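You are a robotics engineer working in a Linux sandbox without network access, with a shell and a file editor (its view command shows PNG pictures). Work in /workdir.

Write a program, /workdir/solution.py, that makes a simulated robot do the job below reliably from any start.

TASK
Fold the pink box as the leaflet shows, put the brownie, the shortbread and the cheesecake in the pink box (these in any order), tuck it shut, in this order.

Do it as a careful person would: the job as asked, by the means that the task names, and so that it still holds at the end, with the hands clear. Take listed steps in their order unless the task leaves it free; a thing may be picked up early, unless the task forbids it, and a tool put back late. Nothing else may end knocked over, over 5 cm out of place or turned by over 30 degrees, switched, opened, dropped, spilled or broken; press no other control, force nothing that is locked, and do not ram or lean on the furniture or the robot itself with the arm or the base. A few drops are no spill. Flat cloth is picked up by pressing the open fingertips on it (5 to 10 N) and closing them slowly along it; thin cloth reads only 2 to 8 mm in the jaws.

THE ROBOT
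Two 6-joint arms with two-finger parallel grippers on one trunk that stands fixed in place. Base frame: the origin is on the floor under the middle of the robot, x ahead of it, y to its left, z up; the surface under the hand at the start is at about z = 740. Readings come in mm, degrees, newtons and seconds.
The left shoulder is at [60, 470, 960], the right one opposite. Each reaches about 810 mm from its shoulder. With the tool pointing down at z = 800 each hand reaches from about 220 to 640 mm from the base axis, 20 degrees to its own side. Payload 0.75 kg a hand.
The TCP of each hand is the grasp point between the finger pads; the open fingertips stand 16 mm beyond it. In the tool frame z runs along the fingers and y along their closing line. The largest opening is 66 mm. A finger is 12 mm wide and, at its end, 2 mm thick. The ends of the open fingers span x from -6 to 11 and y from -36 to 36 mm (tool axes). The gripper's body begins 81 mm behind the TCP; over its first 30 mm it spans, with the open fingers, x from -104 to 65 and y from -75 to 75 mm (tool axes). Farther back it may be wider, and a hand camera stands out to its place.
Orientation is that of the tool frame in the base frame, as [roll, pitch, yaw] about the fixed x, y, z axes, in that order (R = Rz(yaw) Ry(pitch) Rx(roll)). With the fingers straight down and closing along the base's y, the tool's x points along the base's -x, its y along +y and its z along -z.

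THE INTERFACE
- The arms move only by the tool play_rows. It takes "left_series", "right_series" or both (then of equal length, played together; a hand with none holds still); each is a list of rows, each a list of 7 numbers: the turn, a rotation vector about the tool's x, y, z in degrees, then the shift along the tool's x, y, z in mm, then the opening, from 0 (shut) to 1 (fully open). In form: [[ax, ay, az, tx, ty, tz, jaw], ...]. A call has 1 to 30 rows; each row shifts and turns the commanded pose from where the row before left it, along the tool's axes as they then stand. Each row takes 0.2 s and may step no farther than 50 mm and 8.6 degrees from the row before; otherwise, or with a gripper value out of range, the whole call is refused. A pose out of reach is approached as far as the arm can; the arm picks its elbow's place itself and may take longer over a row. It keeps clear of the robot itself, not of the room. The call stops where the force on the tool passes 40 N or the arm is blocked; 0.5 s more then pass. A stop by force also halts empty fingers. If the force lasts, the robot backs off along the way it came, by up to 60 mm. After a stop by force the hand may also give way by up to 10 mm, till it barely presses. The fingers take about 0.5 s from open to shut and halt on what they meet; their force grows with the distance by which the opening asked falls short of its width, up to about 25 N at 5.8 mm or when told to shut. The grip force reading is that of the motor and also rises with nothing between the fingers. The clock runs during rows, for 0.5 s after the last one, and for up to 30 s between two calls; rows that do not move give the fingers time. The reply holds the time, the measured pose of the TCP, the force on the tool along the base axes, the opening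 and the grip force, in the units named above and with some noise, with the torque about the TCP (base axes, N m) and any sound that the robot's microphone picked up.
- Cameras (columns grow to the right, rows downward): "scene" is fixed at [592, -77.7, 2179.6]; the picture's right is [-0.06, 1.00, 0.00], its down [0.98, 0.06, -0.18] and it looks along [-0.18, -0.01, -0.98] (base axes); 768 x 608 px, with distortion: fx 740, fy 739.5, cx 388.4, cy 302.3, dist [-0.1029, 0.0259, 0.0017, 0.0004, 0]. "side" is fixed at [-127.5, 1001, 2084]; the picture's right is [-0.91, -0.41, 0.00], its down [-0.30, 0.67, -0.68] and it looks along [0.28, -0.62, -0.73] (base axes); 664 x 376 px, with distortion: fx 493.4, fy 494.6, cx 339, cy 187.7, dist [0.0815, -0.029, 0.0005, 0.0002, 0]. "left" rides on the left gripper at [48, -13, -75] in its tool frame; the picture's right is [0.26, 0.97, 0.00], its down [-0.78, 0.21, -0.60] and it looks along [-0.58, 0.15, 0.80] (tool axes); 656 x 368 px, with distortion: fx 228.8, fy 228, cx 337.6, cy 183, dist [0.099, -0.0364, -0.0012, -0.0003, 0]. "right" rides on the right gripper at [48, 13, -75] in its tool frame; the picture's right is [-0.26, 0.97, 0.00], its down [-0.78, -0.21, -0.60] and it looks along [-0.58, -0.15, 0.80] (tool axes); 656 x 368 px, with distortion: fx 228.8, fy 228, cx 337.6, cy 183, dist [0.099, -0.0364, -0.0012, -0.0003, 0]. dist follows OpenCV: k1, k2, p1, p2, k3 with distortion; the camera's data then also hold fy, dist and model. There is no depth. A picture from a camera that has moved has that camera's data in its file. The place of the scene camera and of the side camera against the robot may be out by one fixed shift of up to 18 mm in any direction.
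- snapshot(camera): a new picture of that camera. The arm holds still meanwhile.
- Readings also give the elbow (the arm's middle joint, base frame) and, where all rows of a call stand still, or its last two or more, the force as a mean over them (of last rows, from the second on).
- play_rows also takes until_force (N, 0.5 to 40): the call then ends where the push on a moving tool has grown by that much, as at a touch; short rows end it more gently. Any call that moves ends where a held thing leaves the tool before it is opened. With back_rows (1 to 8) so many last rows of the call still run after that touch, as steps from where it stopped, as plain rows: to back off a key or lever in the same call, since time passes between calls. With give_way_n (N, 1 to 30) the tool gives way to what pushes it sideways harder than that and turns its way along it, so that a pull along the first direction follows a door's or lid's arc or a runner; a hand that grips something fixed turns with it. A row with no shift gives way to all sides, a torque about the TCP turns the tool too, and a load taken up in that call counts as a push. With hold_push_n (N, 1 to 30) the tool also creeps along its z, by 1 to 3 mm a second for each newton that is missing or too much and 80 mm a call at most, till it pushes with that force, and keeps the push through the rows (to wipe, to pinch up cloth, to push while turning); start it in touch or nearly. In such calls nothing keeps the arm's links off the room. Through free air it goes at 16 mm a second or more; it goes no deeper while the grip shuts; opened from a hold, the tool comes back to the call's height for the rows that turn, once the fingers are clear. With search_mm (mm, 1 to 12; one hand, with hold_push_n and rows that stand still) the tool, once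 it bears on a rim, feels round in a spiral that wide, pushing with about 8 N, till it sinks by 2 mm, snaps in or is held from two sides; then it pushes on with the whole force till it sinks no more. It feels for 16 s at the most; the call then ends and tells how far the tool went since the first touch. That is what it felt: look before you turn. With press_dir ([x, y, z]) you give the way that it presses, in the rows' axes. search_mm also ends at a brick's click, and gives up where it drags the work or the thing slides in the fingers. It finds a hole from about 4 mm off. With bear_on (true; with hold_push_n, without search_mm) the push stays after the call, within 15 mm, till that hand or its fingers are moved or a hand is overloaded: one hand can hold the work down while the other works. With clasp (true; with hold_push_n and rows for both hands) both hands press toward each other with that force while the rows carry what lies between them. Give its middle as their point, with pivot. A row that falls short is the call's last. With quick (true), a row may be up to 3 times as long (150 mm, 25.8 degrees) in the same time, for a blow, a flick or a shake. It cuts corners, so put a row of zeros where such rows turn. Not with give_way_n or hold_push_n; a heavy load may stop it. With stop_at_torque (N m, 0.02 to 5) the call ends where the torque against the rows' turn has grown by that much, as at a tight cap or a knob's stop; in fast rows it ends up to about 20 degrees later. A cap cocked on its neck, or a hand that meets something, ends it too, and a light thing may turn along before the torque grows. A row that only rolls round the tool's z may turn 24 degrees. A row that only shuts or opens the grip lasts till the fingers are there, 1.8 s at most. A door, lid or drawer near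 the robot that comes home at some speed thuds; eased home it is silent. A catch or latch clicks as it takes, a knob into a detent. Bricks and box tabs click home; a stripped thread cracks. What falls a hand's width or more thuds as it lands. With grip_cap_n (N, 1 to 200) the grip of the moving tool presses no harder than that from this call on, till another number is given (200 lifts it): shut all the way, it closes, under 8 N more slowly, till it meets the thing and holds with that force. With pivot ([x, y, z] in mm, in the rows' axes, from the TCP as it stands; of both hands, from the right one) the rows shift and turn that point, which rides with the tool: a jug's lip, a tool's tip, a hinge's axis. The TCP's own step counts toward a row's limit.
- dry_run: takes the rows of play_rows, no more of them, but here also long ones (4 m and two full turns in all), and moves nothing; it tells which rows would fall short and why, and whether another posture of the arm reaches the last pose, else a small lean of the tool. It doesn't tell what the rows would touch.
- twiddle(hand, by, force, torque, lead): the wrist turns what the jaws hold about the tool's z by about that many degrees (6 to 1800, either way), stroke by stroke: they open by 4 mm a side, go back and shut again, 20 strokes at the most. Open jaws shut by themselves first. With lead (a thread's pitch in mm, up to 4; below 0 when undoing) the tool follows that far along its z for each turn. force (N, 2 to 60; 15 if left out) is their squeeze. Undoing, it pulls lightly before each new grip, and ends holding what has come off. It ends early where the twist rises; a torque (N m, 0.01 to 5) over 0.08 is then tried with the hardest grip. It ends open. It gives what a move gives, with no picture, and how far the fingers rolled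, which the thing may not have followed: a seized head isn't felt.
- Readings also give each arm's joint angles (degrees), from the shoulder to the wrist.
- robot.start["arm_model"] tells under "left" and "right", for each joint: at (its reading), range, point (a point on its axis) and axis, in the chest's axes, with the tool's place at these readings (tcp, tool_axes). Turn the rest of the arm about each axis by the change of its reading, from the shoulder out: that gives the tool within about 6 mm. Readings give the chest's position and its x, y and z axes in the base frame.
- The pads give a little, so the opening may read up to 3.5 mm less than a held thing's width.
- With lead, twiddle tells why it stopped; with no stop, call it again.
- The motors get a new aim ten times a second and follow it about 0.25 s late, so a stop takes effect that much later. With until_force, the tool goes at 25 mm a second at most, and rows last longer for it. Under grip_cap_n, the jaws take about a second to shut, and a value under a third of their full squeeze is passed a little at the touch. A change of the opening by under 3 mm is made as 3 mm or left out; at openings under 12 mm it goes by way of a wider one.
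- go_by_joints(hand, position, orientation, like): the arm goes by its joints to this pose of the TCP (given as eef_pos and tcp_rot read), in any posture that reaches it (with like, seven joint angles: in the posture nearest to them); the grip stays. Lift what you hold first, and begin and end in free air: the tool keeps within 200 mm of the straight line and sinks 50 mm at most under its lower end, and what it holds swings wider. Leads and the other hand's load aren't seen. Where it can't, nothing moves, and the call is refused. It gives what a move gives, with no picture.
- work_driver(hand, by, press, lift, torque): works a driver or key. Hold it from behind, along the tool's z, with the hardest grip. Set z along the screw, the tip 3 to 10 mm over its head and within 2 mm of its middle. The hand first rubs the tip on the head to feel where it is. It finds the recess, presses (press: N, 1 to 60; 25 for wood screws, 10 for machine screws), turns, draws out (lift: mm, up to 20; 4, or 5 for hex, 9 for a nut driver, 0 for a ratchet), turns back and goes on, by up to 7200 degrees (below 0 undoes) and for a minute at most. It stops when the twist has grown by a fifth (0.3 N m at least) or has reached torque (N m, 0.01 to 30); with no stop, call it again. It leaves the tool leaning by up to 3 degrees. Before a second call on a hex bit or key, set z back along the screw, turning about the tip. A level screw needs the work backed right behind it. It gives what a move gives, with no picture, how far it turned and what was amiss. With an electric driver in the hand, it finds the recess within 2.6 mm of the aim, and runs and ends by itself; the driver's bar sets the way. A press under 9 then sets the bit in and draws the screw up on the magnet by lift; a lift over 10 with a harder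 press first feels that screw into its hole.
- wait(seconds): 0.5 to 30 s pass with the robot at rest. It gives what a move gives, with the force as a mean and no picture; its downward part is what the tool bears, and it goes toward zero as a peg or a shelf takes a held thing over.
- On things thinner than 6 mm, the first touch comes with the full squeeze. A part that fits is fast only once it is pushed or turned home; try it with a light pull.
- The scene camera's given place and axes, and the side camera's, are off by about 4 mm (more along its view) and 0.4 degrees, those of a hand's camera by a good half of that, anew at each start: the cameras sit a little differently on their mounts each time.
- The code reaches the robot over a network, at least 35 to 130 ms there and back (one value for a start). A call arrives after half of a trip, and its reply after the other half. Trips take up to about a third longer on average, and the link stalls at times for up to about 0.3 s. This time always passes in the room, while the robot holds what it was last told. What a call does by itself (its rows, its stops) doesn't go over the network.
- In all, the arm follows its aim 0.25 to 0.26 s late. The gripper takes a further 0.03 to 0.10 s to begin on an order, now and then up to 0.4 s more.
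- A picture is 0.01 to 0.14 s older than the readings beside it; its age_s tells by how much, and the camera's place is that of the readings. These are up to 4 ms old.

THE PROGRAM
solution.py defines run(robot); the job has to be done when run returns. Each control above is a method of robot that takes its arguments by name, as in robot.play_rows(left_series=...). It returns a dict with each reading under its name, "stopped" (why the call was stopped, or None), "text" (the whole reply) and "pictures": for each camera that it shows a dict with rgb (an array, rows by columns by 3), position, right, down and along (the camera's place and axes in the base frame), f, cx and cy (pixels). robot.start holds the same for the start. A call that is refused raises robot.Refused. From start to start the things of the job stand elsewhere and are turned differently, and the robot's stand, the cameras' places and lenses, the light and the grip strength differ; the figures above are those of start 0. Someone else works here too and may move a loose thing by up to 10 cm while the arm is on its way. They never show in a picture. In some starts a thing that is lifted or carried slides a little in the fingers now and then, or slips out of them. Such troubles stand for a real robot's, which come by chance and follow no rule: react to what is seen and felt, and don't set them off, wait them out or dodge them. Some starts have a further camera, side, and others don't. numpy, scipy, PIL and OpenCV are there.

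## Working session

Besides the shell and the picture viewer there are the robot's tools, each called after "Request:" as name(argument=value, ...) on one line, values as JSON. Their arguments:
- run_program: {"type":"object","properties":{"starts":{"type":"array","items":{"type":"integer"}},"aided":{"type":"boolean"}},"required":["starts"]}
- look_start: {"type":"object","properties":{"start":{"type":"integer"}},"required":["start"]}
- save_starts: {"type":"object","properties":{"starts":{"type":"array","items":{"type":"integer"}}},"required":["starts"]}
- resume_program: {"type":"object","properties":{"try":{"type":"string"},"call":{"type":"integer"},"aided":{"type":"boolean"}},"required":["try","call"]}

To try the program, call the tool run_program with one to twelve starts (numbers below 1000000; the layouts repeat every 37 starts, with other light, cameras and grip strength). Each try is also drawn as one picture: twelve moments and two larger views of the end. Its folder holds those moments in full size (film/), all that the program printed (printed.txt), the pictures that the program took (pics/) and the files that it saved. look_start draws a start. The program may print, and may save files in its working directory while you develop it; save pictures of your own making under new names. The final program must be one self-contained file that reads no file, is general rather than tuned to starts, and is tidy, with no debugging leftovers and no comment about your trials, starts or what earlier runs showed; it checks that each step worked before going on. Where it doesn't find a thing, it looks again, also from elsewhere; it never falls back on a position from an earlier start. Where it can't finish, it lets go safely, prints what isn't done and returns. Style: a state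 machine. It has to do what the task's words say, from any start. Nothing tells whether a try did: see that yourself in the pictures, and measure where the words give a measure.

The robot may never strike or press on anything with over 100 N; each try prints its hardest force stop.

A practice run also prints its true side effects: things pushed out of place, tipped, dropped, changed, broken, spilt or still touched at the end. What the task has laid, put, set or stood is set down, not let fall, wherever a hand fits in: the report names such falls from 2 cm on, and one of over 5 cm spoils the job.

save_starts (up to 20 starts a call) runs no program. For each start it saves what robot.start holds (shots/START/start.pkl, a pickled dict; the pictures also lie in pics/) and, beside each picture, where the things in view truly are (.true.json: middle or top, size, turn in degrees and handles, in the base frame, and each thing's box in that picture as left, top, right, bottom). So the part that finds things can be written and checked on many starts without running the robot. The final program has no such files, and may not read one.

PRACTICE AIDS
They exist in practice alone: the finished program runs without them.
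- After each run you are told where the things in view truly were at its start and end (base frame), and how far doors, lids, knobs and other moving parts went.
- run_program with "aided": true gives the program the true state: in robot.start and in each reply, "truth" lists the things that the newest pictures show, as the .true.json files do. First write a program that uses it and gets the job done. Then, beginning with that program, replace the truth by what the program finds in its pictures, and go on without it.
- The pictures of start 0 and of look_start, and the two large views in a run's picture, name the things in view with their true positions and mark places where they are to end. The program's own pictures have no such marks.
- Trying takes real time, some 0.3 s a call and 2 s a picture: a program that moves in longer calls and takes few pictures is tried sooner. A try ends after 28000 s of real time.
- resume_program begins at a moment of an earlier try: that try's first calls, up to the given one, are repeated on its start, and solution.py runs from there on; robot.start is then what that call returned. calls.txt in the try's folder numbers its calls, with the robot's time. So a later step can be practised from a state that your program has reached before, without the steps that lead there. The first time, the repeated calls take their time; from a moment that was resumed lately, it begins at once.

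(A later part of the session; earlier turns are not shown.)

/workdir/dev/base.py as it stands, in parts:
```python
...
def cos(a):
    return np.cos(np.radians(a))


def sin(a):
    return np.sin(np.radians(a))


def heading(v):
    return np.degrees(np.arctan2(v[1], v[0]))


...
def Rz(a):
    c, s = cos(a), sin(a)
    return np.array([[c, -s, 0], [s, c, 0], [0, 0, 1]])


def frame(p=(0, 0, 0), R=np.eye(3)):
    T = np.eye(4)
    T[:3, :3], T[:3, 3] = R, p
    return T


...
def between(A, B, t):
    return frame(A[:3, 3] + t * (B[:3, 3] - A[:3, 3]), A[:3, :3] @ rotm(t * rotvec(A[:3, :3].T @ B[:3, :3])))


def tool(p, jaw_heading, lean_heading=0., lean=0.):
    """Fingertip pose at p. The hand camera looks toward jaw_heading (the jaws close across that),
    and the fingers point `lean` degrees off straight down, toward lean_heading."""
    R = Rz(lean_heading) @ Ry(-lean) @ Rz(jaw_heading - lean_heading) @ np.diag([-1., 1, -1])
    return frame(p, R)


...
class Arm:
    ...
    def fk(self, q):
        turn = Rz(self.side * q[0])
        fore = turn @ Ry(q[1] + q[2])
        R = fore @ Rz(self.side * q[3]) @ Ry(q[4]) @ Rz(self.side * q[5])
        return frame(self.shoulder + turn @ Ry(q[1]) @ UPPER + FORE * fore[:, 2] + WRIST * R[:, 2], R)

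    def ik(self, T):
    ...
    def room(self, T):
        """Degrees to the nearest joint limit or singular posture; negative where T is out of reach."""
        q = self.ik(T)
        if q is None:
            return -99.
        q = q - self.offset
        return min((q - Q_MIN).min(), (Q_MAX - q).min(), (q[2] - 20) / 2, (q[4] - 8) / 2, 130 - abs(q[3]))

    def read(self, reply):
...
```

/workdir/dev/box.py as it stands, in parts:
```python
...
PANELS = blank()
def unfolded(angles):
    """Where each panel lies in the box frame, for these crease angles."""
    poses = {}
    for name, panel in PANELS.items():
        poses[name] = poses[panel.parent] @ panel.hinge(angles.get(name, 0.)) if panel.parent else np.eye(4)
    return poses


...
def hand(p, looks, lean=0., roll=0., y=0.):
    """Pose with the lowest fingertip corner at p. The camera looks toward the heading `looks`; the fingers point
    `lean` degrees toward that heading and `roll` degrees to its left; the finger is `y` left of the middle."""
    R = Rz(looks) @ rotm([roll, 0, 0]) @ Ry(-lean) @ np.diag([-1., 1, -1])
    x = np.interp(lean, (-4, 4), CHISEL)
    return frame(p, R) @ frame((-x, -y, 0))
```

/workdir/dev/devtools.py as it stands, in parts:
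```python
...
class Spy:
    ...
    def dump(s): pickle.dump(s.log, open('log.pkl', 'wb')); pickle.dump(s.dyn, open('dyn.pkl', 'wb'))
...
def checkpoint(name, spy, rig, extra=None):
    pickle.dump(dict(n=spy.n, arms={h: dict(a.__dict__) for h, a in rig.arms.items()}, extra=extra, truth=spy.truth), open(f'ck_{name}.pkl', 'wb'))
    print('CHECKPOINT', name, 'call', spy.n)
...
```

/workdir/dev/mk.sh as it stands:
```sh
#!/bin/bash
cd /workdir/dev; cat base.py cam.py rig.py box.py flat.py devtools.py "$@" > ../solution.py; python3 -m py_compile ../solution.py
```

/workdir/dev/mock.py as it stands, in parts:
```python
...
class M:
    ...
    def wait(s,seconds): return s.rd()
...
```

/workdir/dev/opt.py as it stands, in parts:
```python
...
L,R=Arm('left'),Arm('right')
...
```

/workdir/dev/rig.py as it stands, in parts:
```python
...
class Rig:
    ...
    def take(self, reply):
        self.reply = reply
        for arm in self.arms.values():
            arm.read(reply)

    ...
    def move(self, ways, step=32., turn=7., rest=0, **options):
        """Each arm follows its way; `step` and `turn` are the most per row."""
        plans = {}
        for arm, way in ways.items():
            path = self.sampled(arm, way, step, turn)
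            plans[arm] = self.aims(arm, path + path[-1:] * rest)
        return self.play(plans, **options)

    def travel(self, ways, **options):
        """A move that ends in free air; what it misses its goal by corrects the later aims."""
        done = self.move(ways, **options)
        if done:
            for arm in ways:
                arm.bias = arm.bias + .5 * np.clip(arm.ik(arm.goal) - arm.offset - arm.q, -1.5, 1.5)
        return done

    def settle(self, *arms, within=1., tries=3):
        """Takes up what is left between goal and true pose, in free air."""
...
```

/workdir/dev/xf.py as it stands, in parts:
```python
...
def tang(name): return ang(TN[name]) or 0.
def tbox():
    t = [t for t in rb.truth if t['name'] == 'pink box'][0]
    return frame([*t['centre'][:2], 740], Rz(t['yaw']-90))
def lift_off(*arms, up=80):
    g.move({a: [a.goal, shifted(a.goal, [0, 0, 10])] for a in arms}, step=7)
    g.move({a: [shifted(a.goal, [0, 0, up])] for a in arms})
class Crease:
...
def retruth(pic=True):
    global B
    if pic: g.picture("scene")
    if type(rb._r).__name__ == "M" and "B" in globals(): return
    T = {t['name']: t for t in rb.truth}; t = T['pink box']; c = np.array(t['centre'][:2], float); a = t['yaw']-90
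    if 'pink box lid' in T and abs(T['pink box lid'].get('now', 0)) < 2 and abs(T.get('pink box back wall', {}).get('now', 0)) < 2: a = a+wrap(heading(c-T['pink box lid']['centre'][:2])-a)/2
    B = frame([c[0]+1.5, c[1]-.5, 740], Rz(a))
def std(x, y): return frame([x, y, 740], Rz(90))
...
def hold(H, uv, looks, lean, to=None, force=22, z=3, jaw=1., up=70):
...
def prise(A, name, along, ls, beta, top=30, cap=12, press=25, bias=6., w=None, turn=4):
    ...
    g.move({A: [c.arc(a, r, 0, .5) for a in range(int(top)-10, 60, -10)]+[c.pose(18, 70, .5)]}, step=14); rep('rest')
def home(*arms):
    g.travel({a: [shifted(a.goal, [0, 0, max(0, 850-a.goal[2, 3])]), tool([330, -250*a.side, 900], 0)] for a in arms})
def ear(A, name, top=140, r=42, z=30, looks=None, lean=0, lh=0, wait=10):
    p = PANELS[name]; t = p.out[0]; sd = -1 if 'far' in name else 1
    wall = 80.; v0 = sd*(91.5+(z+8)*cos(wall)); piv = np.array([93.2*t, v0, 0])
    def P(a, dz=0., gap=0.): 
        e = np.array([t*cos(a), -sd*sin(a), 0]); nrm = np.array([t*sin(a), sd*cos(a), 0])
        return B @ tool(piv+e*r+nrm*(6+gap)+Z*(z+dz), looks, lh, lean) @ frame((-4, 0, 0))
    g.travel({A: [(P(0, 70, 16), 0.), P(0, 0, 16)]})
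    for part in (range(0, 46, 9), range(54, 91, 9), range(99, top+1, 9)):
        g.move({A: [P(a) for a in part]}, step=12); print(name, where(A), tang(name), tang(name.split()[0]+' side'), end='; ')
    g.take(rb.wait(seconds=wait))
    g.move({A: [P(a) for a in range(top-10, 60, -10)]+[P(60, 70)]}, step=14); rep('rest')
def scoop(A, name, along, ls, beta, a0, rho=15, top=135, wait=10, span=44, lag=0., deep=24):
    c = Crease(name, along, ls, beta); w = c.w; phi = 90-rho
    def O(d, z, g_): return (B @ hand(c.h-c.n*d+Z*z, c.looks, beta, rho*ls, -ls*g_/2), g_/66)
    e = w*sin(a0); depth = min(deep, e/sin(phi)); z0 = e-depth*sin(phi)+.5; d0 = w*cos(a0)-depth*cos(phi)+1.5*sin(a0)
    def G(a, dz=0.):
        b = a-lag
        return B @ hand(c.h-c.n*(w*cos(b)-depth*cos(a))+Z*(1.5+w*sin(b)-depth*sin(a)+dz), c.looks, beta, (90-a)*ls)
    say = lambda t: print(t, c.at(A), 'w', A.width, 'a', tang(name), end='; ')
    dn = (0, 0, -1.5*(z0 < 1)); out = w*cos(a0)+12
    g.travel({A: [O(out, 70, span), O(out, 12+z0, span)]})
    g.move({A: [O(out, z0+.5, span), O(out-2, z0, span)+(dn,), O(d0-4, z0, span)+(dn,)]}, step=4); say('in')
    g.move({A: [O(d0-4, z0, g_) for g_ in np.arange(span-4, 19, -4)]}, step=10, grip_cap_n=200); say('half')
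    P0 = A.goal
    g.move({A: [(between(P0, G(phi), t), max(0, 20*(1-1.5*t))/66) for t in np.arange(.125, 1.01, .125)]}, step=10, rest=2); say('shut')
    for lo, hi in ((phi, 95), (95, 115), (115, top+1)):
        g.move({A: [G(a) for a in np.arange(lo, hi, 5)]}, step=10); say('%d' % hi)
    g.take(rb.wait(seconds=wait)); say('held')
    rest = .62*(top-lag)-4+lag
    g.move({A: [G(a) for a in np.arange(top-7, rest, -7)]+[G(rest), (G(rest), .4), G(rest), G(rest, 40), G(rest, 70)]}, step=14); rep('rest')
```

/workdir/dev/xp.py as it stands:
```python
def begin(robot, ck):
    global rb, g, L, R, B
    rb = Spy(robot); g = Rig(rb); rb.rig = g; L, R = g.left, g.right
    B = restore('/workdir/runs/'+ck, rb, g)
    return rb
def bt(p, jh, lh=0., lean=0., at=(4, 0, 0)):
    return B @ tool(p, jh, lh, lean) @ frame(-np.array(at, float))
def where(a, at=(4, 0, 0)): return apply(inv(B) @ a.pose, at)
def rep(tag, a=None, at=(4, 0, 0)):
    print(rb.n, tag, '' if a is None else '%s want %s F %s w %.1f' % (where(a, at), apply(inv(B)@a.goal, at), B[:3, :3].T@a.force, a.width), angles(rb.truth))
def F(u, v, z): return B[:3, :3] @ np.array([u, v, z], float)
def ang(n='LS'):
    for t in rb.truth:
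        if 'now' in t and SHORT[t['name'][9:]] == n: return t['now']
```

Request:
resume_program(try="034_start23", call=53, aided=true)

```text
start 23: the program ran to its end; ended at 142 s after 23 calls; force stops 0; side effects: none; picture: runs/035_start23/film.png
truly, at the start (base frame, mm): pink box middle [396.0, -62.0, 741.0], turned 178.0 degrees; brownie middle [436.0, 206.0, 751.0], turned -148.0 degrees; pink box inside top [396.0, -64.0, 743.0], turned 178.0 degrees; shortbread middle [308.0, 267.0, 749.0], turned -5.0 degrees; cheesecake middle [529.0, 270.0, 751.0], turned 179.0 degrees; pink box right side middle [279.0, -57.0, 741.0], turned to 0.0 degrees (shut 90.0, open 0.0); pink box front wall middle [401.0, 60.0, 741.0], turned to -0.0 degrees (shut 90.0, open 0.0); pink box back wall middle [391.0, -184.0, 741.0], turned to -0.0 degrees (shut 90.0, open 0.0); pink box right front ear middle [284.0, 65.0, 741.0], turned to -0.0 degrees (shut 90.0, open 0.0); pink box right back ear middle [274.0, -179.0, 741.0], turned to 0.0 degrees (shut 90.0, open 0.0); pink box wall top middle [402.0, 89.0, 741.0], turned to -0.0 degrees (shut 90.0, open 0.0); pink box left side middle [513.0, -67.0, 741.0], turned to 0.0 degrees (shut 90.0, open 0.0); pink box inner wall middle [404.0, 117.0, 741.0], turned to 0.0 degrees (shut 90.0, open 0.0); pink box left front ear middle [518.0, 55.0, 741.0], turned to -0.0 degrees (shut 90.0, open 0.0); pink box left back ear middle [508.0, -189.0, 741.0], turned to 0.0 degrees (shut 90.0, open 0.0); pink box lid middle [386.0, -301.0, 741.0], turned to 0.0 degrees (shut 90.0, open 0.0)
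truly, at the end (base frame, mm): pink box middle [357.0, -78.0, 741.0], turned -178.0 degrees; brownie middle [436.0, 206.0, 751.0], turned -148.0 degrees; pink box inside top [357.0, -80.0, 743.0], turned -178.0 degrees; shortbread middle [308.0, 267.0, 749.0], turned -5.0 degrees; cheesecake middle [529.0, 270.0, 751.0], turned 179.0 degrees; pink box back wall middle [362.0, -201.0, 741.0], turned to -0.0 degrees (shut 90.0, open 0.0); pink box lid middle [367.0, -318.0, 741.0], turned to 0.0 degrees (shut 90.0, open 0.0); pink box right back ear middle [245.0, -205.0, 742.0], turned to 0.4 degrees (shut 90.0, open 0.0); pink box right lid wing middle [260.0, -325.0, 742.0], turned to 0.7 degrees (shut 90.0, open 0.0); pink box left back ear middle [458.0, -196.0, 767.0], turned to -0.9 degrees (shut 90.0, open 0.0); pink box inner wall middle [350.0, 101.0, 743.0], turned to 0.2 degrees (shut 90.0, open 0.0); pink box left lid wing middle [474.0, -317.0, 742.0], turned to 0.1 degrees (shut 90.0, open 0.0); pink box wall top middle [351.0, 73.0, 742.0], turned to 0.0 degrees (shut 90.0, open 0.0); pink box lid flap middle [372.0, -430.0, 742.0], turned to 0.0 degrees (shut 90.0, open 0.0); pink box right side middle [240.0, -83.0, 742.0], turned to 1.1 degrees (shut 90.0, open 0.0); pink box left side middle [452.0, -75.0, 767.0], turned to 82.1 degrees (shut 90.0, open 0.0)
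truly, parts that move: pink box right side turns from 90 (shut) to 0 (open) degrees: 0 at the start, 0 to 1.4 on the way, 1.1 at the end; pink box front wall turns from 90 (shut) to 0 (open) degrees: -0 at the start, -0 to 0.9 on the way, 0.9 at the end; pink box back wall turns from 90 (shut) to 0 (open) degrees: -0 at the start, -0.1 to 0.2 on the way, -0 at the end; pink box right front ear turns from 90 (shut) to 0 (open) degrees: -0 at the start, -0 to -0 on the way, -0 at the end; pink box right back ear turns from 90 (shut) to 0 (open) degrees: 0 at the start, 0 to 0.4 on the way, 0.4 at the end; pink box wall top turns from 90 (shut) to 0 (open) degrees: -0 at the start, -0 to -0 on the way, 0 at the end; pink box left side turns from 90 (shut) to 0 (open) degrees: 0 at the start, 0 to 138.2 on the way, 82.1 at the end; pink box inner wall turns from 90 (shut) to 0 (open) degrees: 0 at the start, 0 to 0.2 on the way, 0.2 at the end
in [50.4  1.7] w 43.2 a 8.8; half [44.8  2.6] w 21.4 a 9.3; shut [35.1 26.2] w 7.4 a 36.3; 95 [27.5 38.2] w 6.6 a 54.7; 115 [12.8 46.2] w 5.0 a 83.4; 136 [-9.8 48.7] w 2.9 a 121.3; held [-10.2  48.1] w 2.1 a 127.1; 63 rest  FW=1 LS=71 RS=1 lf=-1 | [358, -75, 742] y-178 t0
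65 one  LS=71 RS=1 RW=1 | [358, -75, 742] y-178 t0
in [10.8 22.2] w 42.9 a 70.7; half [11.  23.8] w 19.8 a 70.7; shut [ 2.  27.7] w 1.8 a 84.1; 95 [-1.3 27.7] w 1.8 a 89.3; 115 [-10.7  26.7] w 1.9 a 109.1; 141 [-21.4  21.8] w 1.9 a 137.1; held [-22.5  20.2] w 1.9 a 138.2; 74 rest  FW=1 LS=82 RS=1 lb=-1 lf=-1 | [357, -78, 741] y-178 t0
76 end  LS=82 RS=1 lb=-1 RW=1 | [357, -78, 741] y-178 t0
CHECKPOINT a call 76
```

```bash
cd /workdir; cat >> dev/xf.py <<'EOF'
def carry(A, name, along, ls, beta, to, a=None, deep=24):
    global B
    c = Crease(name, along, ls, beta); a = a or tang(name) or 82; r = c.w-deep
    def G(r): return B @ hand(c.h-c.n*r*cos(a)+Z*(1.5+r*sin(a)), c.looks, beta, (90-a)*ls)
    g.travel({A: [(G(r+70), .45), G(r)]})
    g.move({A: [(G(r), 0)]}, rest=2, grip_cap_n=200); w = A.width; B = to
    g.move({A: [G(r)]}, step=16, turn=3); g.settle(A)
    g.move({A: [(G(r), .4), G(r), G(r+40), G(r+70)]}, step=14); print('carried w', w, end=' ')
def fold(A, name, pr, sc, goal=78):
    if pr: prise(A, name, *pr); look(A)
    for k in range(3):
        a = tang(name) or 10
        if a > goal: break
        lag = np.interp(a, (8, 14, 25), (25, 15, 0))
        scoop(A, name, *sc, a, rho=np.interp(a, (45, 75), (15, 5)), top=140, lag=lag, wait=10 if a > 40 else 2); look(A)
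def look(A): home(A); retruth()
EOF
cat > dev/f5.py <<'EOF'
def run(robot):
    global B
    begin(robot, '035_start23/ck_a.pkl')
    retruth()
    carry(R, 'far side', -70, 1, 12, std(446, -70)); look(R); rep('carried')
    fold(R, 'near side', (-40, -1, 8), (-60, -1, 0))
    carry(R, 'near side', -40, -1, 0, std(410, -60)); look(R); rep('carried')
    checkpoint('a', rb, g, B); rb.dump()
EOF
dev/mk.sh xp.py xf.py f5.py && python3 dev/mock.py
```

```text
Traceback (most recent call last):
  File "/workdir/dev/mock.py", line 30, in <module>
    with contextlib.redirect_stdout(f): runpy.run_path('/workdir/solution.py')['run'](M())
                                        ~~~~~~~~~~~~~~~~~~~~~~~~~~~~~~~~~~~~~~~~~~~~~^^^^^
  File "/workdir/solution.py", line 630, in run
    carry(R, 'far side', -70, 1, 12, std(446, -70)); look(R); rep('carried')
                                                     ~~~~^^^
  File "/workdir/solution.py", line 625, in look
    def look(A): home(A); retruth()
                 ~~~~^^^
  File "/workdir/solution.py", line 579, in home
    g.travel({a: [shifted(a.goal, [0, 0, max(0, 850-a.goal[2, 3])]), tool([330, -250*a.side, 900], 0)] for a in arms})
    ~~~~~~~~^^^^^^^^^^^^^^^^^^^^^^^^^^^^^^^^^^^^^^^^^^^^^^^^^^^^^^^^^^^^^^^^^^^^^^^^^^^^^^^^^^^^^^^^^^^^^^^^^^^^^^^^^^
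  File "/workdir/solution.py", line 296, in travel
    done = self.move(ways, **options)
  File "/workdir/solution.py", line 291, in move
    plans[arm] = self.aims(arm, path + path[-1:] * rest)
                 ~~~~~~~~~^^^^^^^^^^^^^^^^^^^^^^^^^^^^^^
  File "/workdir/solution.py", line 240, in aims
    raise Trouble('the %s arm cannot reach %s' % (arm.name, np.round(T[:3, 3])))
<run_path>.Trouble: the right arm cannot reach [ 551. -130.  850.]
```

```bash
cd /workdir; python3 - <<'EOF'
s=open('dev/xf.py').read()
a=s.index('def home('); b=s.index('def ear(')
s=s[:a]+'''def swing(a, T, A=None):
    q0, q1 = a.ik(a.goal if A is None else A), a.ik(T); n = int(abs(q1-q0).max()/6)+1
    return [a.fk(q0+(q1-q0)*t) for t in np.arange(1, n+1)/n]
def home(*arms):
    g.travel({a: swing(a, tool([330, -250*a.side, 900], 0)) for a in arms})
'''+s[b:]
open('dev/xf.py','w').write(s)
EOF
dev/mk.sh xp.py xf.py f5.py && python3 dev/mock.py
```

```text
Traceback (most recent call last):
  File "/workdir/dev/mock.py", line 30, in <module>
    with contextlib.redirect_stdout(f): runpy.run_path('/workdir/solution.py')['run'](M())
                                        ~~~~~~~~~~~~~~~~~~~~~~~~~~~~~~~~~~~~~~~~~~~~~^^^^^
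  File "/workdir/solution.py", line 634, in run
    fold(R, 'near side', (-40, -1, 8), (-60, -1, 0))
    ~~~~^^^^^^^^^^^^^^^^^^^^^^^^^^^^^^^^^^^^^^^^^^^^
  File "/workdir/solution.py", line 627, in fold
    scoop(A, name, *sc, a, rho=np.interp(a, (45, 75), (15, 5)), top=140, lag=lag, wait=10 if a > 40 else 2); look(A)
    ~~~~~^^^^^^^^^^^^^^^^^^^^^^^^^^^^^^^^^^^^^^^^^^^^^^^^^^^^^^^^^^^^^^^^^^^^^^^^^^^^^^^^^^^^^^^^^^^^^^^^^^
  File "/workdir/solution.py", line 609, in scoop
    g.move({A: [G(a) for a in np.arange(lo, hi, 5)]}, step=10); say('%d' % hi)
    ~~~~~~^^^^^^^^^^^^^^^^^^^^^^^^^^^^^^^^^^^^^^^^^^^^^^^^^^^^
  File "/workdir/solution.py", line 291, in move
    plans[arm] = self.aims(arm, path + path[-1:] * rest)
                 ~~~~~~~~~^^^^^^^^^^^^^^^^^^^^^^^^^^^^^^
  File "/workdir/solution.py", line 240, in aims
    raise Trouble('the %s arm cannot reach %s' % (arm.name, np.round(T[:3, 3])))
<run_path>.Trouble: the right arm cannot reach [ 375. -126.  787.]
```

```bash
cd /workdir; cat > dev/s6.py <<'EOF'
exec(open('/workdir/dev/opt.py').read())
def st(B,name,s,ls,beta,top=140):
    p=PANELS[name]; n=-p.out; w=((p.outline-p.pivot[:2])@p.out[:2]).max(); e=np.array([abs(n[1]),abs(n[0]),0]); h=p.pivot+s*e
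    H=lambda d,z,roll,y=0: B@hand(h-n*d+Z*z,heading(n)-90*ls,beta,roll*ls,-ls*y)
    return [H(w+14,0,15,22),H(w+14,60,15,22),H(w+8,0,6,30),H(w-60,3,-30,-30),H(0,w+45,0),H((w-24)*cos(top),(w-24)*sin(top),90-top),H((w-6)*cos(top),(w-6)*sin(top),90-top)]
import sys
for name,xy,al in (('far side',(345,-70),(-70,-40,0)),('far side',(345,-120),(-70,-40,0)),('near side',(440,-70),(-70,-40,0)),('near side',(440,-120),(-70,-40,0)),('near side',(440,-160),(-70,-40,0))):
  B=frame([*xy,740],Rz(90)); print(name,xy)
  for ls in (1,-1):
    for s in al:
      print('  ls',ls,'s',s,' '.join('%d:%d@%d'%(b,min(r),np.argmin(r)) for b in range(-20,21,10) for r in [[R.room(T) for T in st(B,name,s,ls,b)]]))
B=frame([440,-70,740],Rz(90))
for T in st(B,'near side',-60,-1,0): print(R.ik(T).round())
EOF
python3 dev/s6.py
```

```text
far side (345, -70)
  ls 1 s -70 -20:-99@0 -10:-1@0 0:6@0 10:5@3 20:-9@5
  ls 1 s -40 -20:-99@0 -10:-99@0 0:-1@0 10:6@3 20:-1@5
  ls 1 s 0 -20:-99@0 -10:-99@0 0:-99@0 10:-99@1 20:1@3
  ls -1 s -70 -20:-11@5 -10:-4@3 0:-1@3 10:0@3 20:-99@0
  ls -1 s -40 -20:-4@5 -10:0@3 0:0@3 10:-99@0 20:-99@0
  ls -1 s 0 -20:1@3 -10:-1@0 0:-99@0 10:-99@0 20:-99@0
far side (345, -120)
  ls 1 s -70 -20:2@0 -10:9@0 0:9@3 10:2@3 20:-43@3
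  ls 1 s -40 -20:-99@0 -10:4@0 0:10@0 10:4@3 20:-14@5
  ls 1 s 0 -20:-99@0 -10:-99@0 0:2@0 10:6@3 20:-4@5
  ls -1 s -70 -20:-44@3 -10:1@3 0:-4@3 10:-3@3 20:-2@3
  ls -1 s -40 -20:-16@5 -10:-3@3 0:-3@3 10:-1@3 20:-5@0
  ls -1 s 0 -20:-6@5 -10:-1@3 0:0@3 10:-99@0 20:-99@0
near side (440, -70)
  ls 1 s -70 -20:-2@0 -10:5@0 0:0@6 10:-99@6 20:-99@5
  ls 1 s -40 -20:0@0 -10:0@6 0:-99@6 10:-99@5 20:-99@5
  ls 1 s 0 -20:0@6 -10:-99@6 0:-99@5 10:-99@5 20:-99@5
  ls -1 s -70 -20:-99@5 -10:-99@6 0:-2@6 10:3@6 20:-1@0
  ls -1 s -40 -20:-99@5 -10:-99@5 0:-99@6 10:-1@6 20:0@0
  ls -1 s 0 -20:-99@5 -10:-99@5 0:-99@5 10:-99@6 20:-1@6
near side (440, -120)
  ls 1 s -70 -20:-2@0 -10:2@0 0:3@0 10:1@0 20:-3@6
  ls 1 s -40 -20:-2@0 -10:3@0 0:3@6 10:-2@6 20:-99@6
  ls 1 s 0 -20:-1@0 -10:2@6 0:-6@6 10:-99@5 20:-99@5
  ls -1 s -70 -20:-4@6 -10:2@6 0:6@6 10:2@0 20:-2@0
  ls -1 s -40 -20:-99@5 -10:-5@6 0:1@6 10:4@0 20:-2@0
  ls -1 s 0 -20:-99@5 -10:-99@5 0:-11@6 10:0@6 20:0@0
near side (440, -160)
  ls 1 s -70 -20:0@0 -10:0@0 0:3@0 10:1@0 20:0@0
  ls 1 s -40 -20:-1@0 -10:1@0 0:3@0 10:1@0 20:0@6
  ls 1 s 0 -20:-2@0 -10:3@0 0:3@6 10:-2@6 20:-99@6
  ls -1 s -70 -20:3@6 -10:7@6 0:7@0 10:0@0 20:-1@0
  ls -1 s -40 -20:-2@6 -10:3@6 0:7@6 10:2@0 20:-2@0
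  ls -1 s 0 -20:-99@5 -10:-5@6 0:1@6 10:4@0 20:-2@0
[ 61.  30. 110. -24.  34.  -9.]
[ 61.  22. 109. -20.  43. -15.]
[ 55.  33. 104.  -8.  40. -29.]
[ 42.  48.  76.  20.  80. -56.]
[ 50.  27.  93.   0.  60. -40.]
[ 36.  72.  38.  29. 112. -53.]
[ 35.  75.  28.  30. 118. -51.]
```

```bash
cd /workdir; python3 - <<'EOF'
s=open('dev/xf.py').read()
s=s.replace("span=44, lag=0., deep=24):","span=44, lag=0., deep=24, to=None):")
s=s.replace("        return B @ hand(c.h-c.n*(w*cos(b)-depth*cos(a))","        return between(B, B if to is None else to, max(mv[0], np.clip((a-phi)/(top-phi-15), 0, 1))) @ hand(c.h-c.n*(w*cos(b)-depth*cos(a))")
s=s.replace("    def G(a, dz=0.):\n        b = a-lag","    mv = [0]\n    def G(a, dz=0.):\n        b = a-lag")
s=s.replace("    rest = .62*(top-lag)-4+lag\n","    rest = .62*(top-lag)-4+lag; mv[0] = 1\n")
s=s.replace("def fold(A, name, pr, sc, goal=78):","def fold(A, name, pr, sc, goal=78, to=None):").replace("wait=10 if a > 40 else 2); look(A)","wait=10 if a > 40 else 2, to=to); look(A)")
s=s.replace("""def look(A): home(A); retruth()""","""def look(A): home(A); retruth()""")
open('dev/xf.py','w').write(s)
EOF
cat > dev/f5.py <<'EOF'
def run(robot):
    global B
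    begin(robot, '035_start23/ck_a.pkl')
    retruth()
    carry(R, 'far side', -70, 1, 12, std(446, -150)); look(R); rep('carried')
    fold(R, 'near side', (-50, -1, 0), (-60, -1, 0), to=std(405, -130))
    carry(R, 'near side', -40, -1, 0, std(410, -60)); look(R); rep('carried')
    checkpoint('a', rb, g, B); rb.dump()
EOF
dev/mk.sh xp.py xf.py f5.py && python3 dev/mock.py
```

```text
mock ok
```

Request:
resume_program(try="035_start23", call=76, aided=true)

```text
start 23: the program ran to its end; ended at 257 s after 48 calls; force stops 0; side effects: none; picture: runs/036_start23/film.png
truly, at the start (base frame, mm): pink box middle [396.0, -62.0, 741.0], turned 178.0 degrees; brownie middle [436.0, 206.0, 751.0], turned -148.0 degrees; pink box inside top [396.0, -64.0, 743.0], turned 178.0 degrees; shortbread middle [308.0, 267.0, 749.0], turned -5.0 degrees; cheesecake middle [529.0, 270.0, 751.0], turned 179.0 degrees; pink box right side middle [279.0, -57.0, 741.0], turned to 0.0 degrees (shut 90.0, open 0.0); pink box front wall middle [401.0, 60.0, 741.0], turned to -0.0 degrees (shut 90.0, open 0.0); pink box back wall middle [391.0, -184.0, 741.0], turned to -0.0 degrees (shut 90.0, open 0.0); pink box right front ear middle [284.0, 65.0, 741.0], turned to -0.0 degrees (shut 90.0, open 0.0); pink box right back ear middle [274.0, -179.0, 741.0], turned to 0.0 degrees (shut 90.0, open 0.0); pink box wall top middle [402.0, 89.0, 741.0], turned to -0.0 degrees (shut 90.0, open 0.0); pink box left side middle [513.0, -67.0, 741.0], turned to 0.0 degrees (shut 90.0, open 0.0); pink box inner wall middle [404.0, 117.0, 741.0], turned to 0.0 degrees (shut 90.0, open 0.0); pink box left front ear middle [518.0, 55.0, 741.0], turned to -0.0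 degrees (shut 90.0, open 0.0); pink box left back ear middle [508.0, -189.0, 741.0], turned to 0.0 degrees (shut 90.0, open 0.0); pink box lid middle [386.0, -301.0, 741.0], turned to 0.0 degrees (shut 90.0, open 0.0)
truly, at the end (base frame, mm): pink box middle [406.0, -59.0, 741.0], turned -179.0 degrees; brownie middle [436.0, 206.0, 751.0], turned -148.0 degrees; pink box inside top [406.0, -61.0, 743.0], turned -179.0 degrees; shortbread middle [308.0, 267.0, 749.0], turned -5.0 degrees; cheesecake middle [529.0, 270.0, 751.0], turned 179.0 degrees; pink box right back ear middle [313.0, -182.0, 767.0], turned to -0.8 degrees (shut 90.0, open 0.0); pink box right lid wing middle [303.0, -304.0, 742.0], turned to 0.7 degrees (shut 90.0, open 0.0); pink box lid middle [410.0, -298.0, 741.0], turned to -0.0 degrees (shut 90.0, open 0.0); pink box back wall middle [408.0, -181.0, 741.0], turned to -0.0 degrees (shut 90.0, open 0.0); pink box inner wall middle [403.0, 120.0, 742.0], turned to 0.1 degrees (shut 90.0, open 0.0); pink box right side middle [311.0, -61.0, 767.0], turned to 82.2 degrees (shut 90.0, open 0.0); pink box right front ear middle [309.0, 62.0, 767.0], turned to -0.8 degrees (shut 90.0, open 0.0); pink box left back ear middle [504.0, -179.0, 767.0], turned to -0.8 degrees (shut 90.0, open 0.0); pink box wall top middle [404.0, 92.0, 742.0], turned to 0.0 degrees (shut 90.0, open 0.0); pink box lid flap middle [412.0, -411.0, 742.0], turned to 0.0 degrees (shut 90.0, open 0.0); pink box left lid wing middle [517.0, -300.0, 742.0], turned to 0.7 degrees (shut 90.0, open 0.0)
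truly, parts that move: pink box right side turns from 90 (shut) to 0 (open) degrees: 0 at the start, 0 to 138.6 on the way, 82.2 at the end; pink box front wall turns from 90 (shut) to 0 (open) degrees: -0 at the start, -0 to 0.9 on the way, 0.2 at the end; pink box back wall turns from 90 (shut) to 0 (open) degrees: -0 at the start, -0.5 to 0.5 on the way, -0 at the end; pink box right front ear turns from 90 (shut) to 0 (open) degrees: -0 at the start, -6 to 1.1 on the way, -0.8 at the end; pink box right back ear turns from 90 (shut) to 0 (open) degrees: 0 at the start, -6.2 to 0.4 on the way, -0.8 at the end; pink box wall top turns from 90 (shut) to 0 (open) degrees: -0 at the start, -0 to -0 on the way, 0 at the end; pink box left side turns from 90 (shut) to 0 (open) degrees: 0 at the start, 0 to 138.2 on the way, 81.1 at the end; pink box inner wall turns from 90 (shut) to 0 (open) degrees: 0 at the start, 0 to 0.2 on the way, 0.1 at the end
carried w 1.8 86 carried  FW=1 LS=81 RS=1 lb=-1 rf=1 RW=1 | [443, -151, 742] y-180 t0
near side prise w 50.4 48.6 8.9 ang 33.4 F [-0.2  6.9 20.1]
91 prised  LS=81 RS=12 lb=-1 rf=1 RW=1 | [458, -149, 741] y179 t0
in [63.1  1.2] w 46.4 a 11.6; half [40.3  2.9] w 22.7 a 12.2; shut [26.3 33.8] w 6.7 a 46.4; 95 [34.  38.2] w 6.6 a 63.2; 115 [40.5 44.1] w 6.2 a 84.2; 141 [35.2 40.3] w 4.8 a 121.9; held [34.9 39.8] w 4.6 a 122.9; 102 rest  LS=81 RS=68 lb=-1 RW=1 | [388, -130, 742] y-179 t0
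in [13.9 24.5] w 45.0 a 68.5; half [11.  24.3] w 20.2 a 68.5; shut [ 3.8 28.8] w 1.8 a 82.5; 95 [-5.8 28.9] w 1.8 a 92.4; 115 [-18.7  28.3] w 1.8 a 109.3; 141 [-34.2  21.4] w 2.1 a 137.6; held [-35.5  21. ] w 1.9 a 138.6; 113 rest  LS=81 RS=82 lb=-1 rb=-1 rf=-1 RW=1 | [404, -128, 742] y-180 t0
carried w 1.8 124 carried  RS=82 lb=-1 rb=-1 rf=-1 LW=1 RW=1 | [406, -59, 741] y-179 t0
CHECKPOINT a call 124
```

```bash
cd /workdir; cat > dev/f6.py <<'EOF'
def run(robot):
    global B
    begin(robot, '036_start23/ck_a.pkl')
    retruth()
    hold(L, (180, -30), -90, 10, force=14)
    ear(R, 'far back ear', 130, looks=-54); ear(R, 'near back ear', 130, looks=-44)
    home(R); lift_off(L); home(L); retruth(); rep('backs')
    hold(R, (-250, 21), 0, 10, force=14)
    ear(L, 'far front ear', 130, looks=-136, lean=10, lh=-138); ear(L, 'near front ear', 130, looks=-145)
    home(L); lift_off(R); home(R); retruth(); rep('fronts')
    checkpoint('a', rb, g, B); rb.dump()
EOF
dev/mk.sh xp.py xf.py f6.py && python3 dev/mock.py
```

```text
mock ok
```

Request:
resume_program(try="036_start23", call=124, aided=true)

```text
start 23: the program ran to its end; ended at 370 s after 41 calls; force stops 0; side effects: none; picture: runs/037_start23/film.png
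truly, at the start (base frame, mm): pink box middle [396.0, -62.0, 741.0], turned 178.0 degrees; brownie middle [436.0, 206.0, 751.0], turned -148.0 degrees; pink box inside top [396.0, -64.0, 743.0], turned 178.0 degrees; shortbread middle [308.0, 267.0, 749.0], turned -5.0 degrees; cheesecake middle [529.0, 270.0, 751.0], turned 179.0 degrees; pink box right side middle [279.0, -57.0, 741.0], turned to 0.0 degrees (shut 90.0, open 0.0); pink box front wall middle [401.0, 60.0, 741.0], turned to -0.0 degrees (shut 90.0, open 0.0); pink box back wall middle [391.0, -184.0, 741.0], turned to -0.0 degrees (shut 90.0, open 0.0); pink box right front ear middle [284.0, 65.0, 741.0], turned to -0.0 degrees (shut 90.0, open 0.0); pink box right back ear middle [274.0, -179.0, 741.0], turned to 0.0 degrees (shut 90.0, open 0.0); pink box wall top middle [402.0, 89.0, 741.0], turned to -0.0 degrees (shut 90.0, open 0.0); pink box left side middle [513.0, -67.0, 741.0], turned to 0.0 degrees (shut 90.0, open 0.0); pink box inner wall middle [404.0, 117.0, 741.0], turned to 0.0 degrees (shut 90.0, open 0.0); pink box left front ear middle [518.0, 55.0, 741.0], turned to -0.0 degrees (shut 90.0, open 0.0); pink box left back ear middle [508.0, -189.0, 741.0], turned to 0.0 degrees (shut 90.0, open 0.0); pink box lid middle [386.0, -301.0, 741.0], turned to 0.0 degrees (shut 90.0, open 0.0)
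truly, at the end (base frame, mm): pink box middle [407.0, -67.0, 742.0], turned 170.0 degrees; brownie middle [436.0, 206.0, 751.0], turned -148.0 degrees; pink box inside top [407.0, -68.0, 743.0], turned 170.0 degrees; shortbread middle [308.0, 267.0, 749.0], turned -5.0 degrees; cheesecake middle [529.0, 270.0, 751.0], turned 179.0 degrees; pink box right back ear middle [292.0, -170.0, 767.0], turned to -1.0 degrees (shut 90.0, open 0.0); pink box lid middle [366.0, -302.0, 741.0], turned to 0.1 degrees (shut 90.0, open 0.0); pink box right lid wing middle [260.0, -288.0, 742.0], turned to 0.6 degrees (shut 90.0, open 0.0); pink box back wall middle [386.0, -187.0, 742.0], turned to -0.1 degrees (shut 90.0, open 0.0); pink box left back ear middle [477.0, -202.0, 767.0], turned to 8.5 degrees (shut 90.0, open 0.0); pink box right front ear middle [336.0, 70.0, 767.0], turned to 3.3 degrees (shut 90.0, open 0.0); pink box left lid wing middle [471.0, -324.0, 742.0], turned to 0.6 degrees (shut 90.0, open 0.0); pink box lid flap middle [347.0, -413.0, 742.0], turned to 0.3 degrees (shut 90.0, open 0.0); pink box inner wall middle [438.0, 110.0, 742.0], turned to 1.2 degrees (shut 90.0, open 0.0); pink box right side middle [314.0, -50.0, 767.0], turned to 82.2 degrees (shut 90.0, open 0.0); pink box wall top middle [433.0, 82.0, 742.0], turned to 0.8 degrees (shut 90.0, open 0.0)
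truly, parts that move: pink box right side turns from 90 (shut) to 0 (open) degrees: 0 at the start, 0 to 138.6 on the way, 82.2 at the end; pink box front wall turns from 90 (shut) to 0 (open) degrees: -0 at the start, -7.1 to 1.8 on the way, -0 at the end; pink box back wall turns from 90 (shut) to 0 (open) degrees: -0 at the start, -8.2 to 1.5 on the way, -0.1 at the end; pink box right front ear turns from 90 (shut) to 0 (open) degrees: -0 at the start, -6 to 16.1 on the way, 3.3 at the end; pink box right back ear turns from 90 (shut) to 0 (open) degrees: 0 at the start, -6.2 to 0.4 on the way, -1 at the end; pink box wall top turns from 90 (shut) to 0 (open) degrees: -0 at the start, -0 to 2.6 on the way, 0.8 at the end; pink box left side turns from 90 (shut) to 0 (open) degrees: 0 at the start, 0 to 113 on the way, 78.6 at the end; pink box inner wall turns from 90 (shut) to 0 (open) degrees: 0 at the start, 0 to 2.9 on the way, 1.2 at the end
far back ear [-136.5  -77.2   26.9] 21.8 103.3; far back ear [-122.3  -69.8   30.9] 22.8 111.9; far back ear [-93.7 -75.9  31.8] 16.8 112.4; 134 rest  LS=82 lb=9 lf=-1 rb=-1 rf=-1 LW=1 | [389, -59, 742] y174 t0
near back ear [-127.7   73.3   28.7] -1.1 81.7; near back ear [-101.9   54.5   29.4] -1.1 81.7; near back ear [-75.4  60.   29.1] -1.1 81.7; 140 rest  RS=82 lb=9 lf=-1 rb=-1 rf=-1 RW=1 | [389, -59, 742] y174 t0
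145 backs  RS=82 lb=9 rb=-1 rf=-1 LW=1 RW=1 | [389, -59, 742] y174 t0
far front ear [133.1 -75.7  24.5] 39.5 90.9; far front ear [106.7 -62.5  28.4] 91.3 90.9; far front ear [ 79.5 -65.6  28.8] 132.0 84.3; 154 rest  LS=79 lf=77 rb=-1 LW=1 RW=1 | [389, -59, 742] y174 t0
near front ear [132.7  74.   27.5] 16.1 117.1; near front ear [102.7  59.4  26.8] 6.5 117.4; near front ear [76.7 61.  27.6] 1.0 115.4; 160 rest  WT=1 IW=1 RS=82 rb=-1 rf=3 LW=1 RW=1 | [407, -67, 742] y170 t0
165 fronts  WT=1 IW=1 RS=82 lb=8 rb=-1 rf=3 LW=1 RW=1 | [407, -67, 742] y170 t0
CHECKPOINT a call 165
```

```bash
cd /workdir; python3 - <<'EOF'
s=open('dev/xf.py').read()
a=s.index('def ear('); b=s.index('def scoop(')
s=s[:a]+'''def on_panel(p, down, flip, beta=0.):
    """Fingertips at p of the flat blank, pointing along `down`, closing across the card."""
    z = Rz(beta)@np.r_[down, 0.]; y = flip*Z
    return frame(np.r_[p, 1.5], np.stack([np.cross(y, z), y, z], 1))@frame((-4, 0, 0))
def ear(A, name, top=138, r=36, depth=22, wait=10):
    t = PANELS[name].out[0]; sd = -1 if 'far' in name else 1; side = PANELS[name].parent; wall = 81.; a0 = tang(name)
    def P(a, flip, up=0.): return B@unfolded({side: wall, name: a})[name]@on_panel((t*(93.2+r), sd*(141-depth+up)), (0, -sd), flip)
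    room = {f: min(A.room(P(a, f, up)) for a in (a0, 45, 90, top) for up in (0, 50)) for f in (1, -1)}; f = max(room, key=room.get); print('#', name, room)
    say = lambda: print('%s %s yaw %.1f w %.1f' % (tang(name), tang(side), heading(tbox()[:, 0]), A.width), end='; ')
    g.travel({A: [(T, .45) for T in swing(A, P(a0, f, 70))]+[P(a0, f, 30)]})
    g.move({A: [P(a0, f), (P(a0, f), 0)]}, step=10, rest=2, grip_cap_n=200); say()
    for lo, hi in ((a0, 45), (45, 90), (90, top+1)):
        g.move({A: [P(a, f) for a in np.arange(lo, hi, 6)]}, step=12); say()
    g.take(rb.wait(seconds=wait)); say(); rest = .62*top-4
    g.move({A: [P(a, f) for a in np.arange(top-7, rest, -7)]+[P(rest, f), (P(rest, f), .35), P(rest, f), P(rest, f, 35), P(rest, f, 70)]}, step=14); rep('rest')
'''+s[b:]
open('dev/xf.py','w').write(s)
EOF
cat > dev/f6.py <<'EOF'
def run(robot):
    global B
    begin(robot, '036_start23/ck_a.pkl')
    retruth()
    carry(R, 'near side', -40, -1, 0, std(385, -215)); look(R); rep('carried')
    for n in ('far back ear', 'near back ear', 'near front ear', 'far front ear'):
        ear(R, n); look(R)
    rep('ears')
    checkpoint('a', rb, g, B); rb.dump()
EOF
dev/mk.sh xp.py xf.py f6.py && python3 dev/mock.py
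```

```text
# far back ear {1: np.float64(25.887874524394526), -1: np.float64(14.613061115624731)}
# near back ear {1: np.float64(5.644640129006509), -1: np.float64(-2.958969538359014)}
# near front ear {1: np.float64(14.27826045422006), -1: np.float64(15.238056705710111)}
# far front ear {1: -99.0, -1: np.float64(1.540954109311727)}Traceback (most recent call last):
  File "/workdir/dev/mock.py", line 30, in <module>
    with contextlib.redirect_stdout(f): runpy.run_path('/workdir/solution.py')['run'](M())
                                        ~~~~~~~~~~~~~~~~~~~~~~~~~~~~~~~~~~~~~~~~~~~~~^^^^^
  File "/workdir/solution.py", line 640, in run
    ear(R, n); look(R)
    ~~~^^^^^^
  File "/workdir/solution.py", line 592, in ear
    g.travel({A: [(T, .45) for T in swing(A, P(a0, f, 70))]+[P(a0, f, 30)]})
                                    ~~~~~^^^^^^^^^^^^^^^^^
  File "/workdir/solution.py", line 579, in swing
    q0, q1 = a.ik(a.goal if A is None else A), a.ik(T); n = int(abs(q1-q0).max()/6)+1
                                                                    ~~^~~
TypeError: unsupported operand type(s) for -: 'NoneType' and 'float'
```

```bash
cd /workdir; python3 - <<'EOF'
s=open('dev/xf.py').read()
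s=s.replace("(0, -sd), flip)\n","(0, -sd), *flip)\n").replace("for up in (0, 50)) for f in (1, -1)}; f = max(room, key=room.get); print('#', name, room)","for up in (0, 70))-abs(f[1])/10 for f in [(k, b) for k in (1, -1) for b in (-16, -8, 0, 8, 16)]}; f = max(room, key=room.get); print('#', name, f, room[f])")
open('dev/xf.py','w').write(s)
EOF
sed -i 's/std(385, -215)/std(380, -225)/' dev/f6.py; dev/mk.sh xp.py xf.py f6.py && python3 dev/mock.py
```

```text
mock ok
# far back ear (1, 8) 27.352445799508
# near back ear (1, 0) 5.175095162782636
# near front ear (-1, 0) 14.600194553170908
# far front ear (-1, -8) 12.14186046238579
```

Request:
resume_program(try="036_start23", call=124, aided=true)

```text
start 23: the program ran to its end; ended at 402 s after 46 calls; force stops 0; side effects: none; picture: runs/038_start23/film.png
truly, at the start (base frame, mm): pink box middle [396.0, -62.0, 741.0], turned 178.0 degrees; brownie middle [436.0, 206.0, 751.0], turned -148.0 degrees; pink box inside top [396.0, -64.0, 743.0], turned 178.0 degrees; shortbread middle [308.0, 267.0, 749.0], turned -5.0 degrees; cheesecake middle [529.0, 270.0, 751.0], turned 179.0 degrees; pink box right side middle [279.0, -57.0, 741.0], turned to 0.0 degrees (shut 90.0, open 0.0); pink box front wall middle [401.0, 60.0, 741.0], turned to -0.0 degrees (shut 90.0, open 0.0); pink box back wall middle [391.0, -184.0, 741.0], turned to -0.0 degrees (shut 90.0, open 0.0); pink box right front ear middle [284.0, 65.0, 741.0], turned to -0.0 degrees (shut 90.0, open 0.0); pink box right back ear middle [274.0, -179.0, 741.0], turned to 0.0 degrees (shut 90.0, open 0.0); pink box wall top middle [402.0, 89.0, 741.0], turned to -0.0 degrees (shut 90.0, open 0.0); pink box left side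 middle [513.0, -67.0, 741.0], turned to 0.0 degrees (shut 90.0, open 0.0); pink box inner wall middle [404.0, 117.0, 741.0], turned to 0.0 degrees (shut 90.0, open 0.0); pink box left front ear middle [518.0, 55.0, 741.0], turned to -0.0 degrees (shut 90.0, open 0.0); pink box left back ear middle [508.0, -189.0, 741.0], turned to 0.0 degrees (shut 90.0, open 0.0); pink box lid middle [386.0, -301.0, 741.0], turned to 0.0 degrees (shut 90.0, open 0.0)
truly, at the end (base frame, mm): pink box middle [381.0, -207.0, 741.0], turned 177.0 degrees; brownie middle [436.0, 206.0, 751.0], turned -148.0 degrees; pink box inside top [381.0, -209.0, 743.0], turned 177.0 degrees; shortbread middle [308.0, 267.0, 749.0], turned -5.0 degrees; cheesecake middle [529.0, 270.0, 751.0], turned 179.0 degrees; pink box right back ear middle [307.0, -302.0, 771.0], turned to 78.3 degrees (shut 90.0, open 0.0); pink box right side middle [286.0, -201.0, 767.0], turned to 81.1 degrees (shut 90.0, open 0.0); pink box left back ear middle [443.0, -312.0, 771.0], turned to 74.3 degrees (shut 90.0, open 0.0); pink box back wall middle [374.0, -329.0, 742.0], turned to 0.0 degrees (shut 90.0, open 0.0); pink box right front ear middle [320.0, -104.0, 771.0], turned to 78.6 degrees (shut 90.0, open 0.0); pink box left side middle [477.0, -213.0, 767.0], turned to 80.4 degrees (shut 90.0, open 0.0); pink box left front ear middle [454.0, -113.0, 771.0], turned to 80.3 degrees (shut 90.0, open 0.0); pink box front wall middle [389.0, -85.0, 742.0], turned to 0.2 degrees (shut 90.0, open 0.0); pink box lid middle [366.0, -446.0, 742.0], turned to -0.0 degrees (shut 90.0, open 0.0); pink box right lid wing middle [259.0, -443.0, 742.0], turned to 0.6 degrees (shut 90.0, open 0.0); pink box wall top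 middle [390.0, -56.0, 742.0], turned to 0.0 degrees (shut 90.0, open 0.0)
truly, parts that move: pink box right side turns from 90 (shut) to 0 (open) degrees: 0 at the start, 0 to 82.2 on the way, 81.1 at the end; pink box front wall turns from 90 (shut) to 0 (open) degrees: -0 at the start, -0 to 0.8 on the way, 0.2 at the end; pink box back wall turns from 90 (shut) to 0 (open) degrees: -0 at the start, -1.1 to 0.4 on the way, 0 at the end; pink box right front ear turns from 90 (shut) to 0 (open) degrees: -0 at the start, -0.9 to 134 on the way, 78.6 at the end; pink box right back ear turns from 90 (shut) to 0 (open) degrees: 0 at the start, -0.8 to 134.7 on the way, 78.3 at the end; pink box wall top turns from 90 (shut) to 0 (open) degrees: -0 at the start, -0 to -0 on the way, 0 at the end; pink box left side turns from 90 (shut) to 0 (open) degrees: 0 at the start, 0 to 81.2 on the way, 80.4 at the end; pink box inner wall turns from 90 (shut) to 0 (open) degrees: 0 at the start, 0 to 0.1 on the way, 0.1 at the end
carried w 1.8 134 carried  LS=81 RS=82 lb=-1 lf=-1 rb=-1 rf=-1 | [378, -223, 742] y-179 t0
# far back ear (1, 8) 27.463503834326456
-1.9 80.4 yaw 91.0 w 1.8; 38.5 80.6 yaw 89.0 w 1.8; 84.2 80.8 yaw 89.0 w 1.8; 129.9 81.2 yaw 84.0 w 1.8; 129.9 81.2 yaw 84.0 w 1.8; 141 rest  FW=1 LS=80 RS=82 lb=74 lf=-1 rb=-1 LW=1 RW=1 | [389, -209, 742] y173 t0
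# near back ear (-1, 0) 6.965901353423497
-0.7 80.7 yaw 83.0 w 1.9; 39.4 81.1 yaw 84.0 w 1.8; 84.3 81.1 yaw 85.0 w 1.8; 134.6 81.1 yaw 87.0 w 1.8; 134.7 80.8 yaw 87.0 w 1.8; 150 rest  FW=1 LS=80 RS=81 lb=74 rb=78 rf=-1 LW=1 RW=1 | [384, -200, 742] y177 t0
# near front ear (-1, 0) 16.578221375661883
-0.9 80.6 yaw 87.0 w 1.8; 37.7 80.9 yaw 84.0 w 1.8; 82.6 81.2 yaw 84.0 w 1.8; 133.7 81.8 yaw 84.0 w 1.9; 134.0 81.4 yaw 84.0 w 1.9; 159 rest  LS=80 RS=81 lb=74 lf=-1 rb=78 rf=79 RW=1 | [375, -204, 741] y174 t0
# far front ear (-1, -8) 9.493964254278538
-0.2 80.5 yaw 84.0 w 1.8; 39.9 80.5 yaw 85.0 w 1.8; 85.2 81.0 yaw 86.0 w 1.8; 134.8 80.8 yaw 86.0 w 1.8; 135.3 80.4 yaw 87.0 w 1.8; 168 rest  LS=80 RS=81 lb=74 lf=80 rb=78 rf=79 | [381, -207, 741] y177 t0
170 ears  LS=80 RS=81 lb=74 lf=80 rb=78 rf=79 RW=1 | [381, -207, 741] y177 t0
CHECKPOINT a call 170
```

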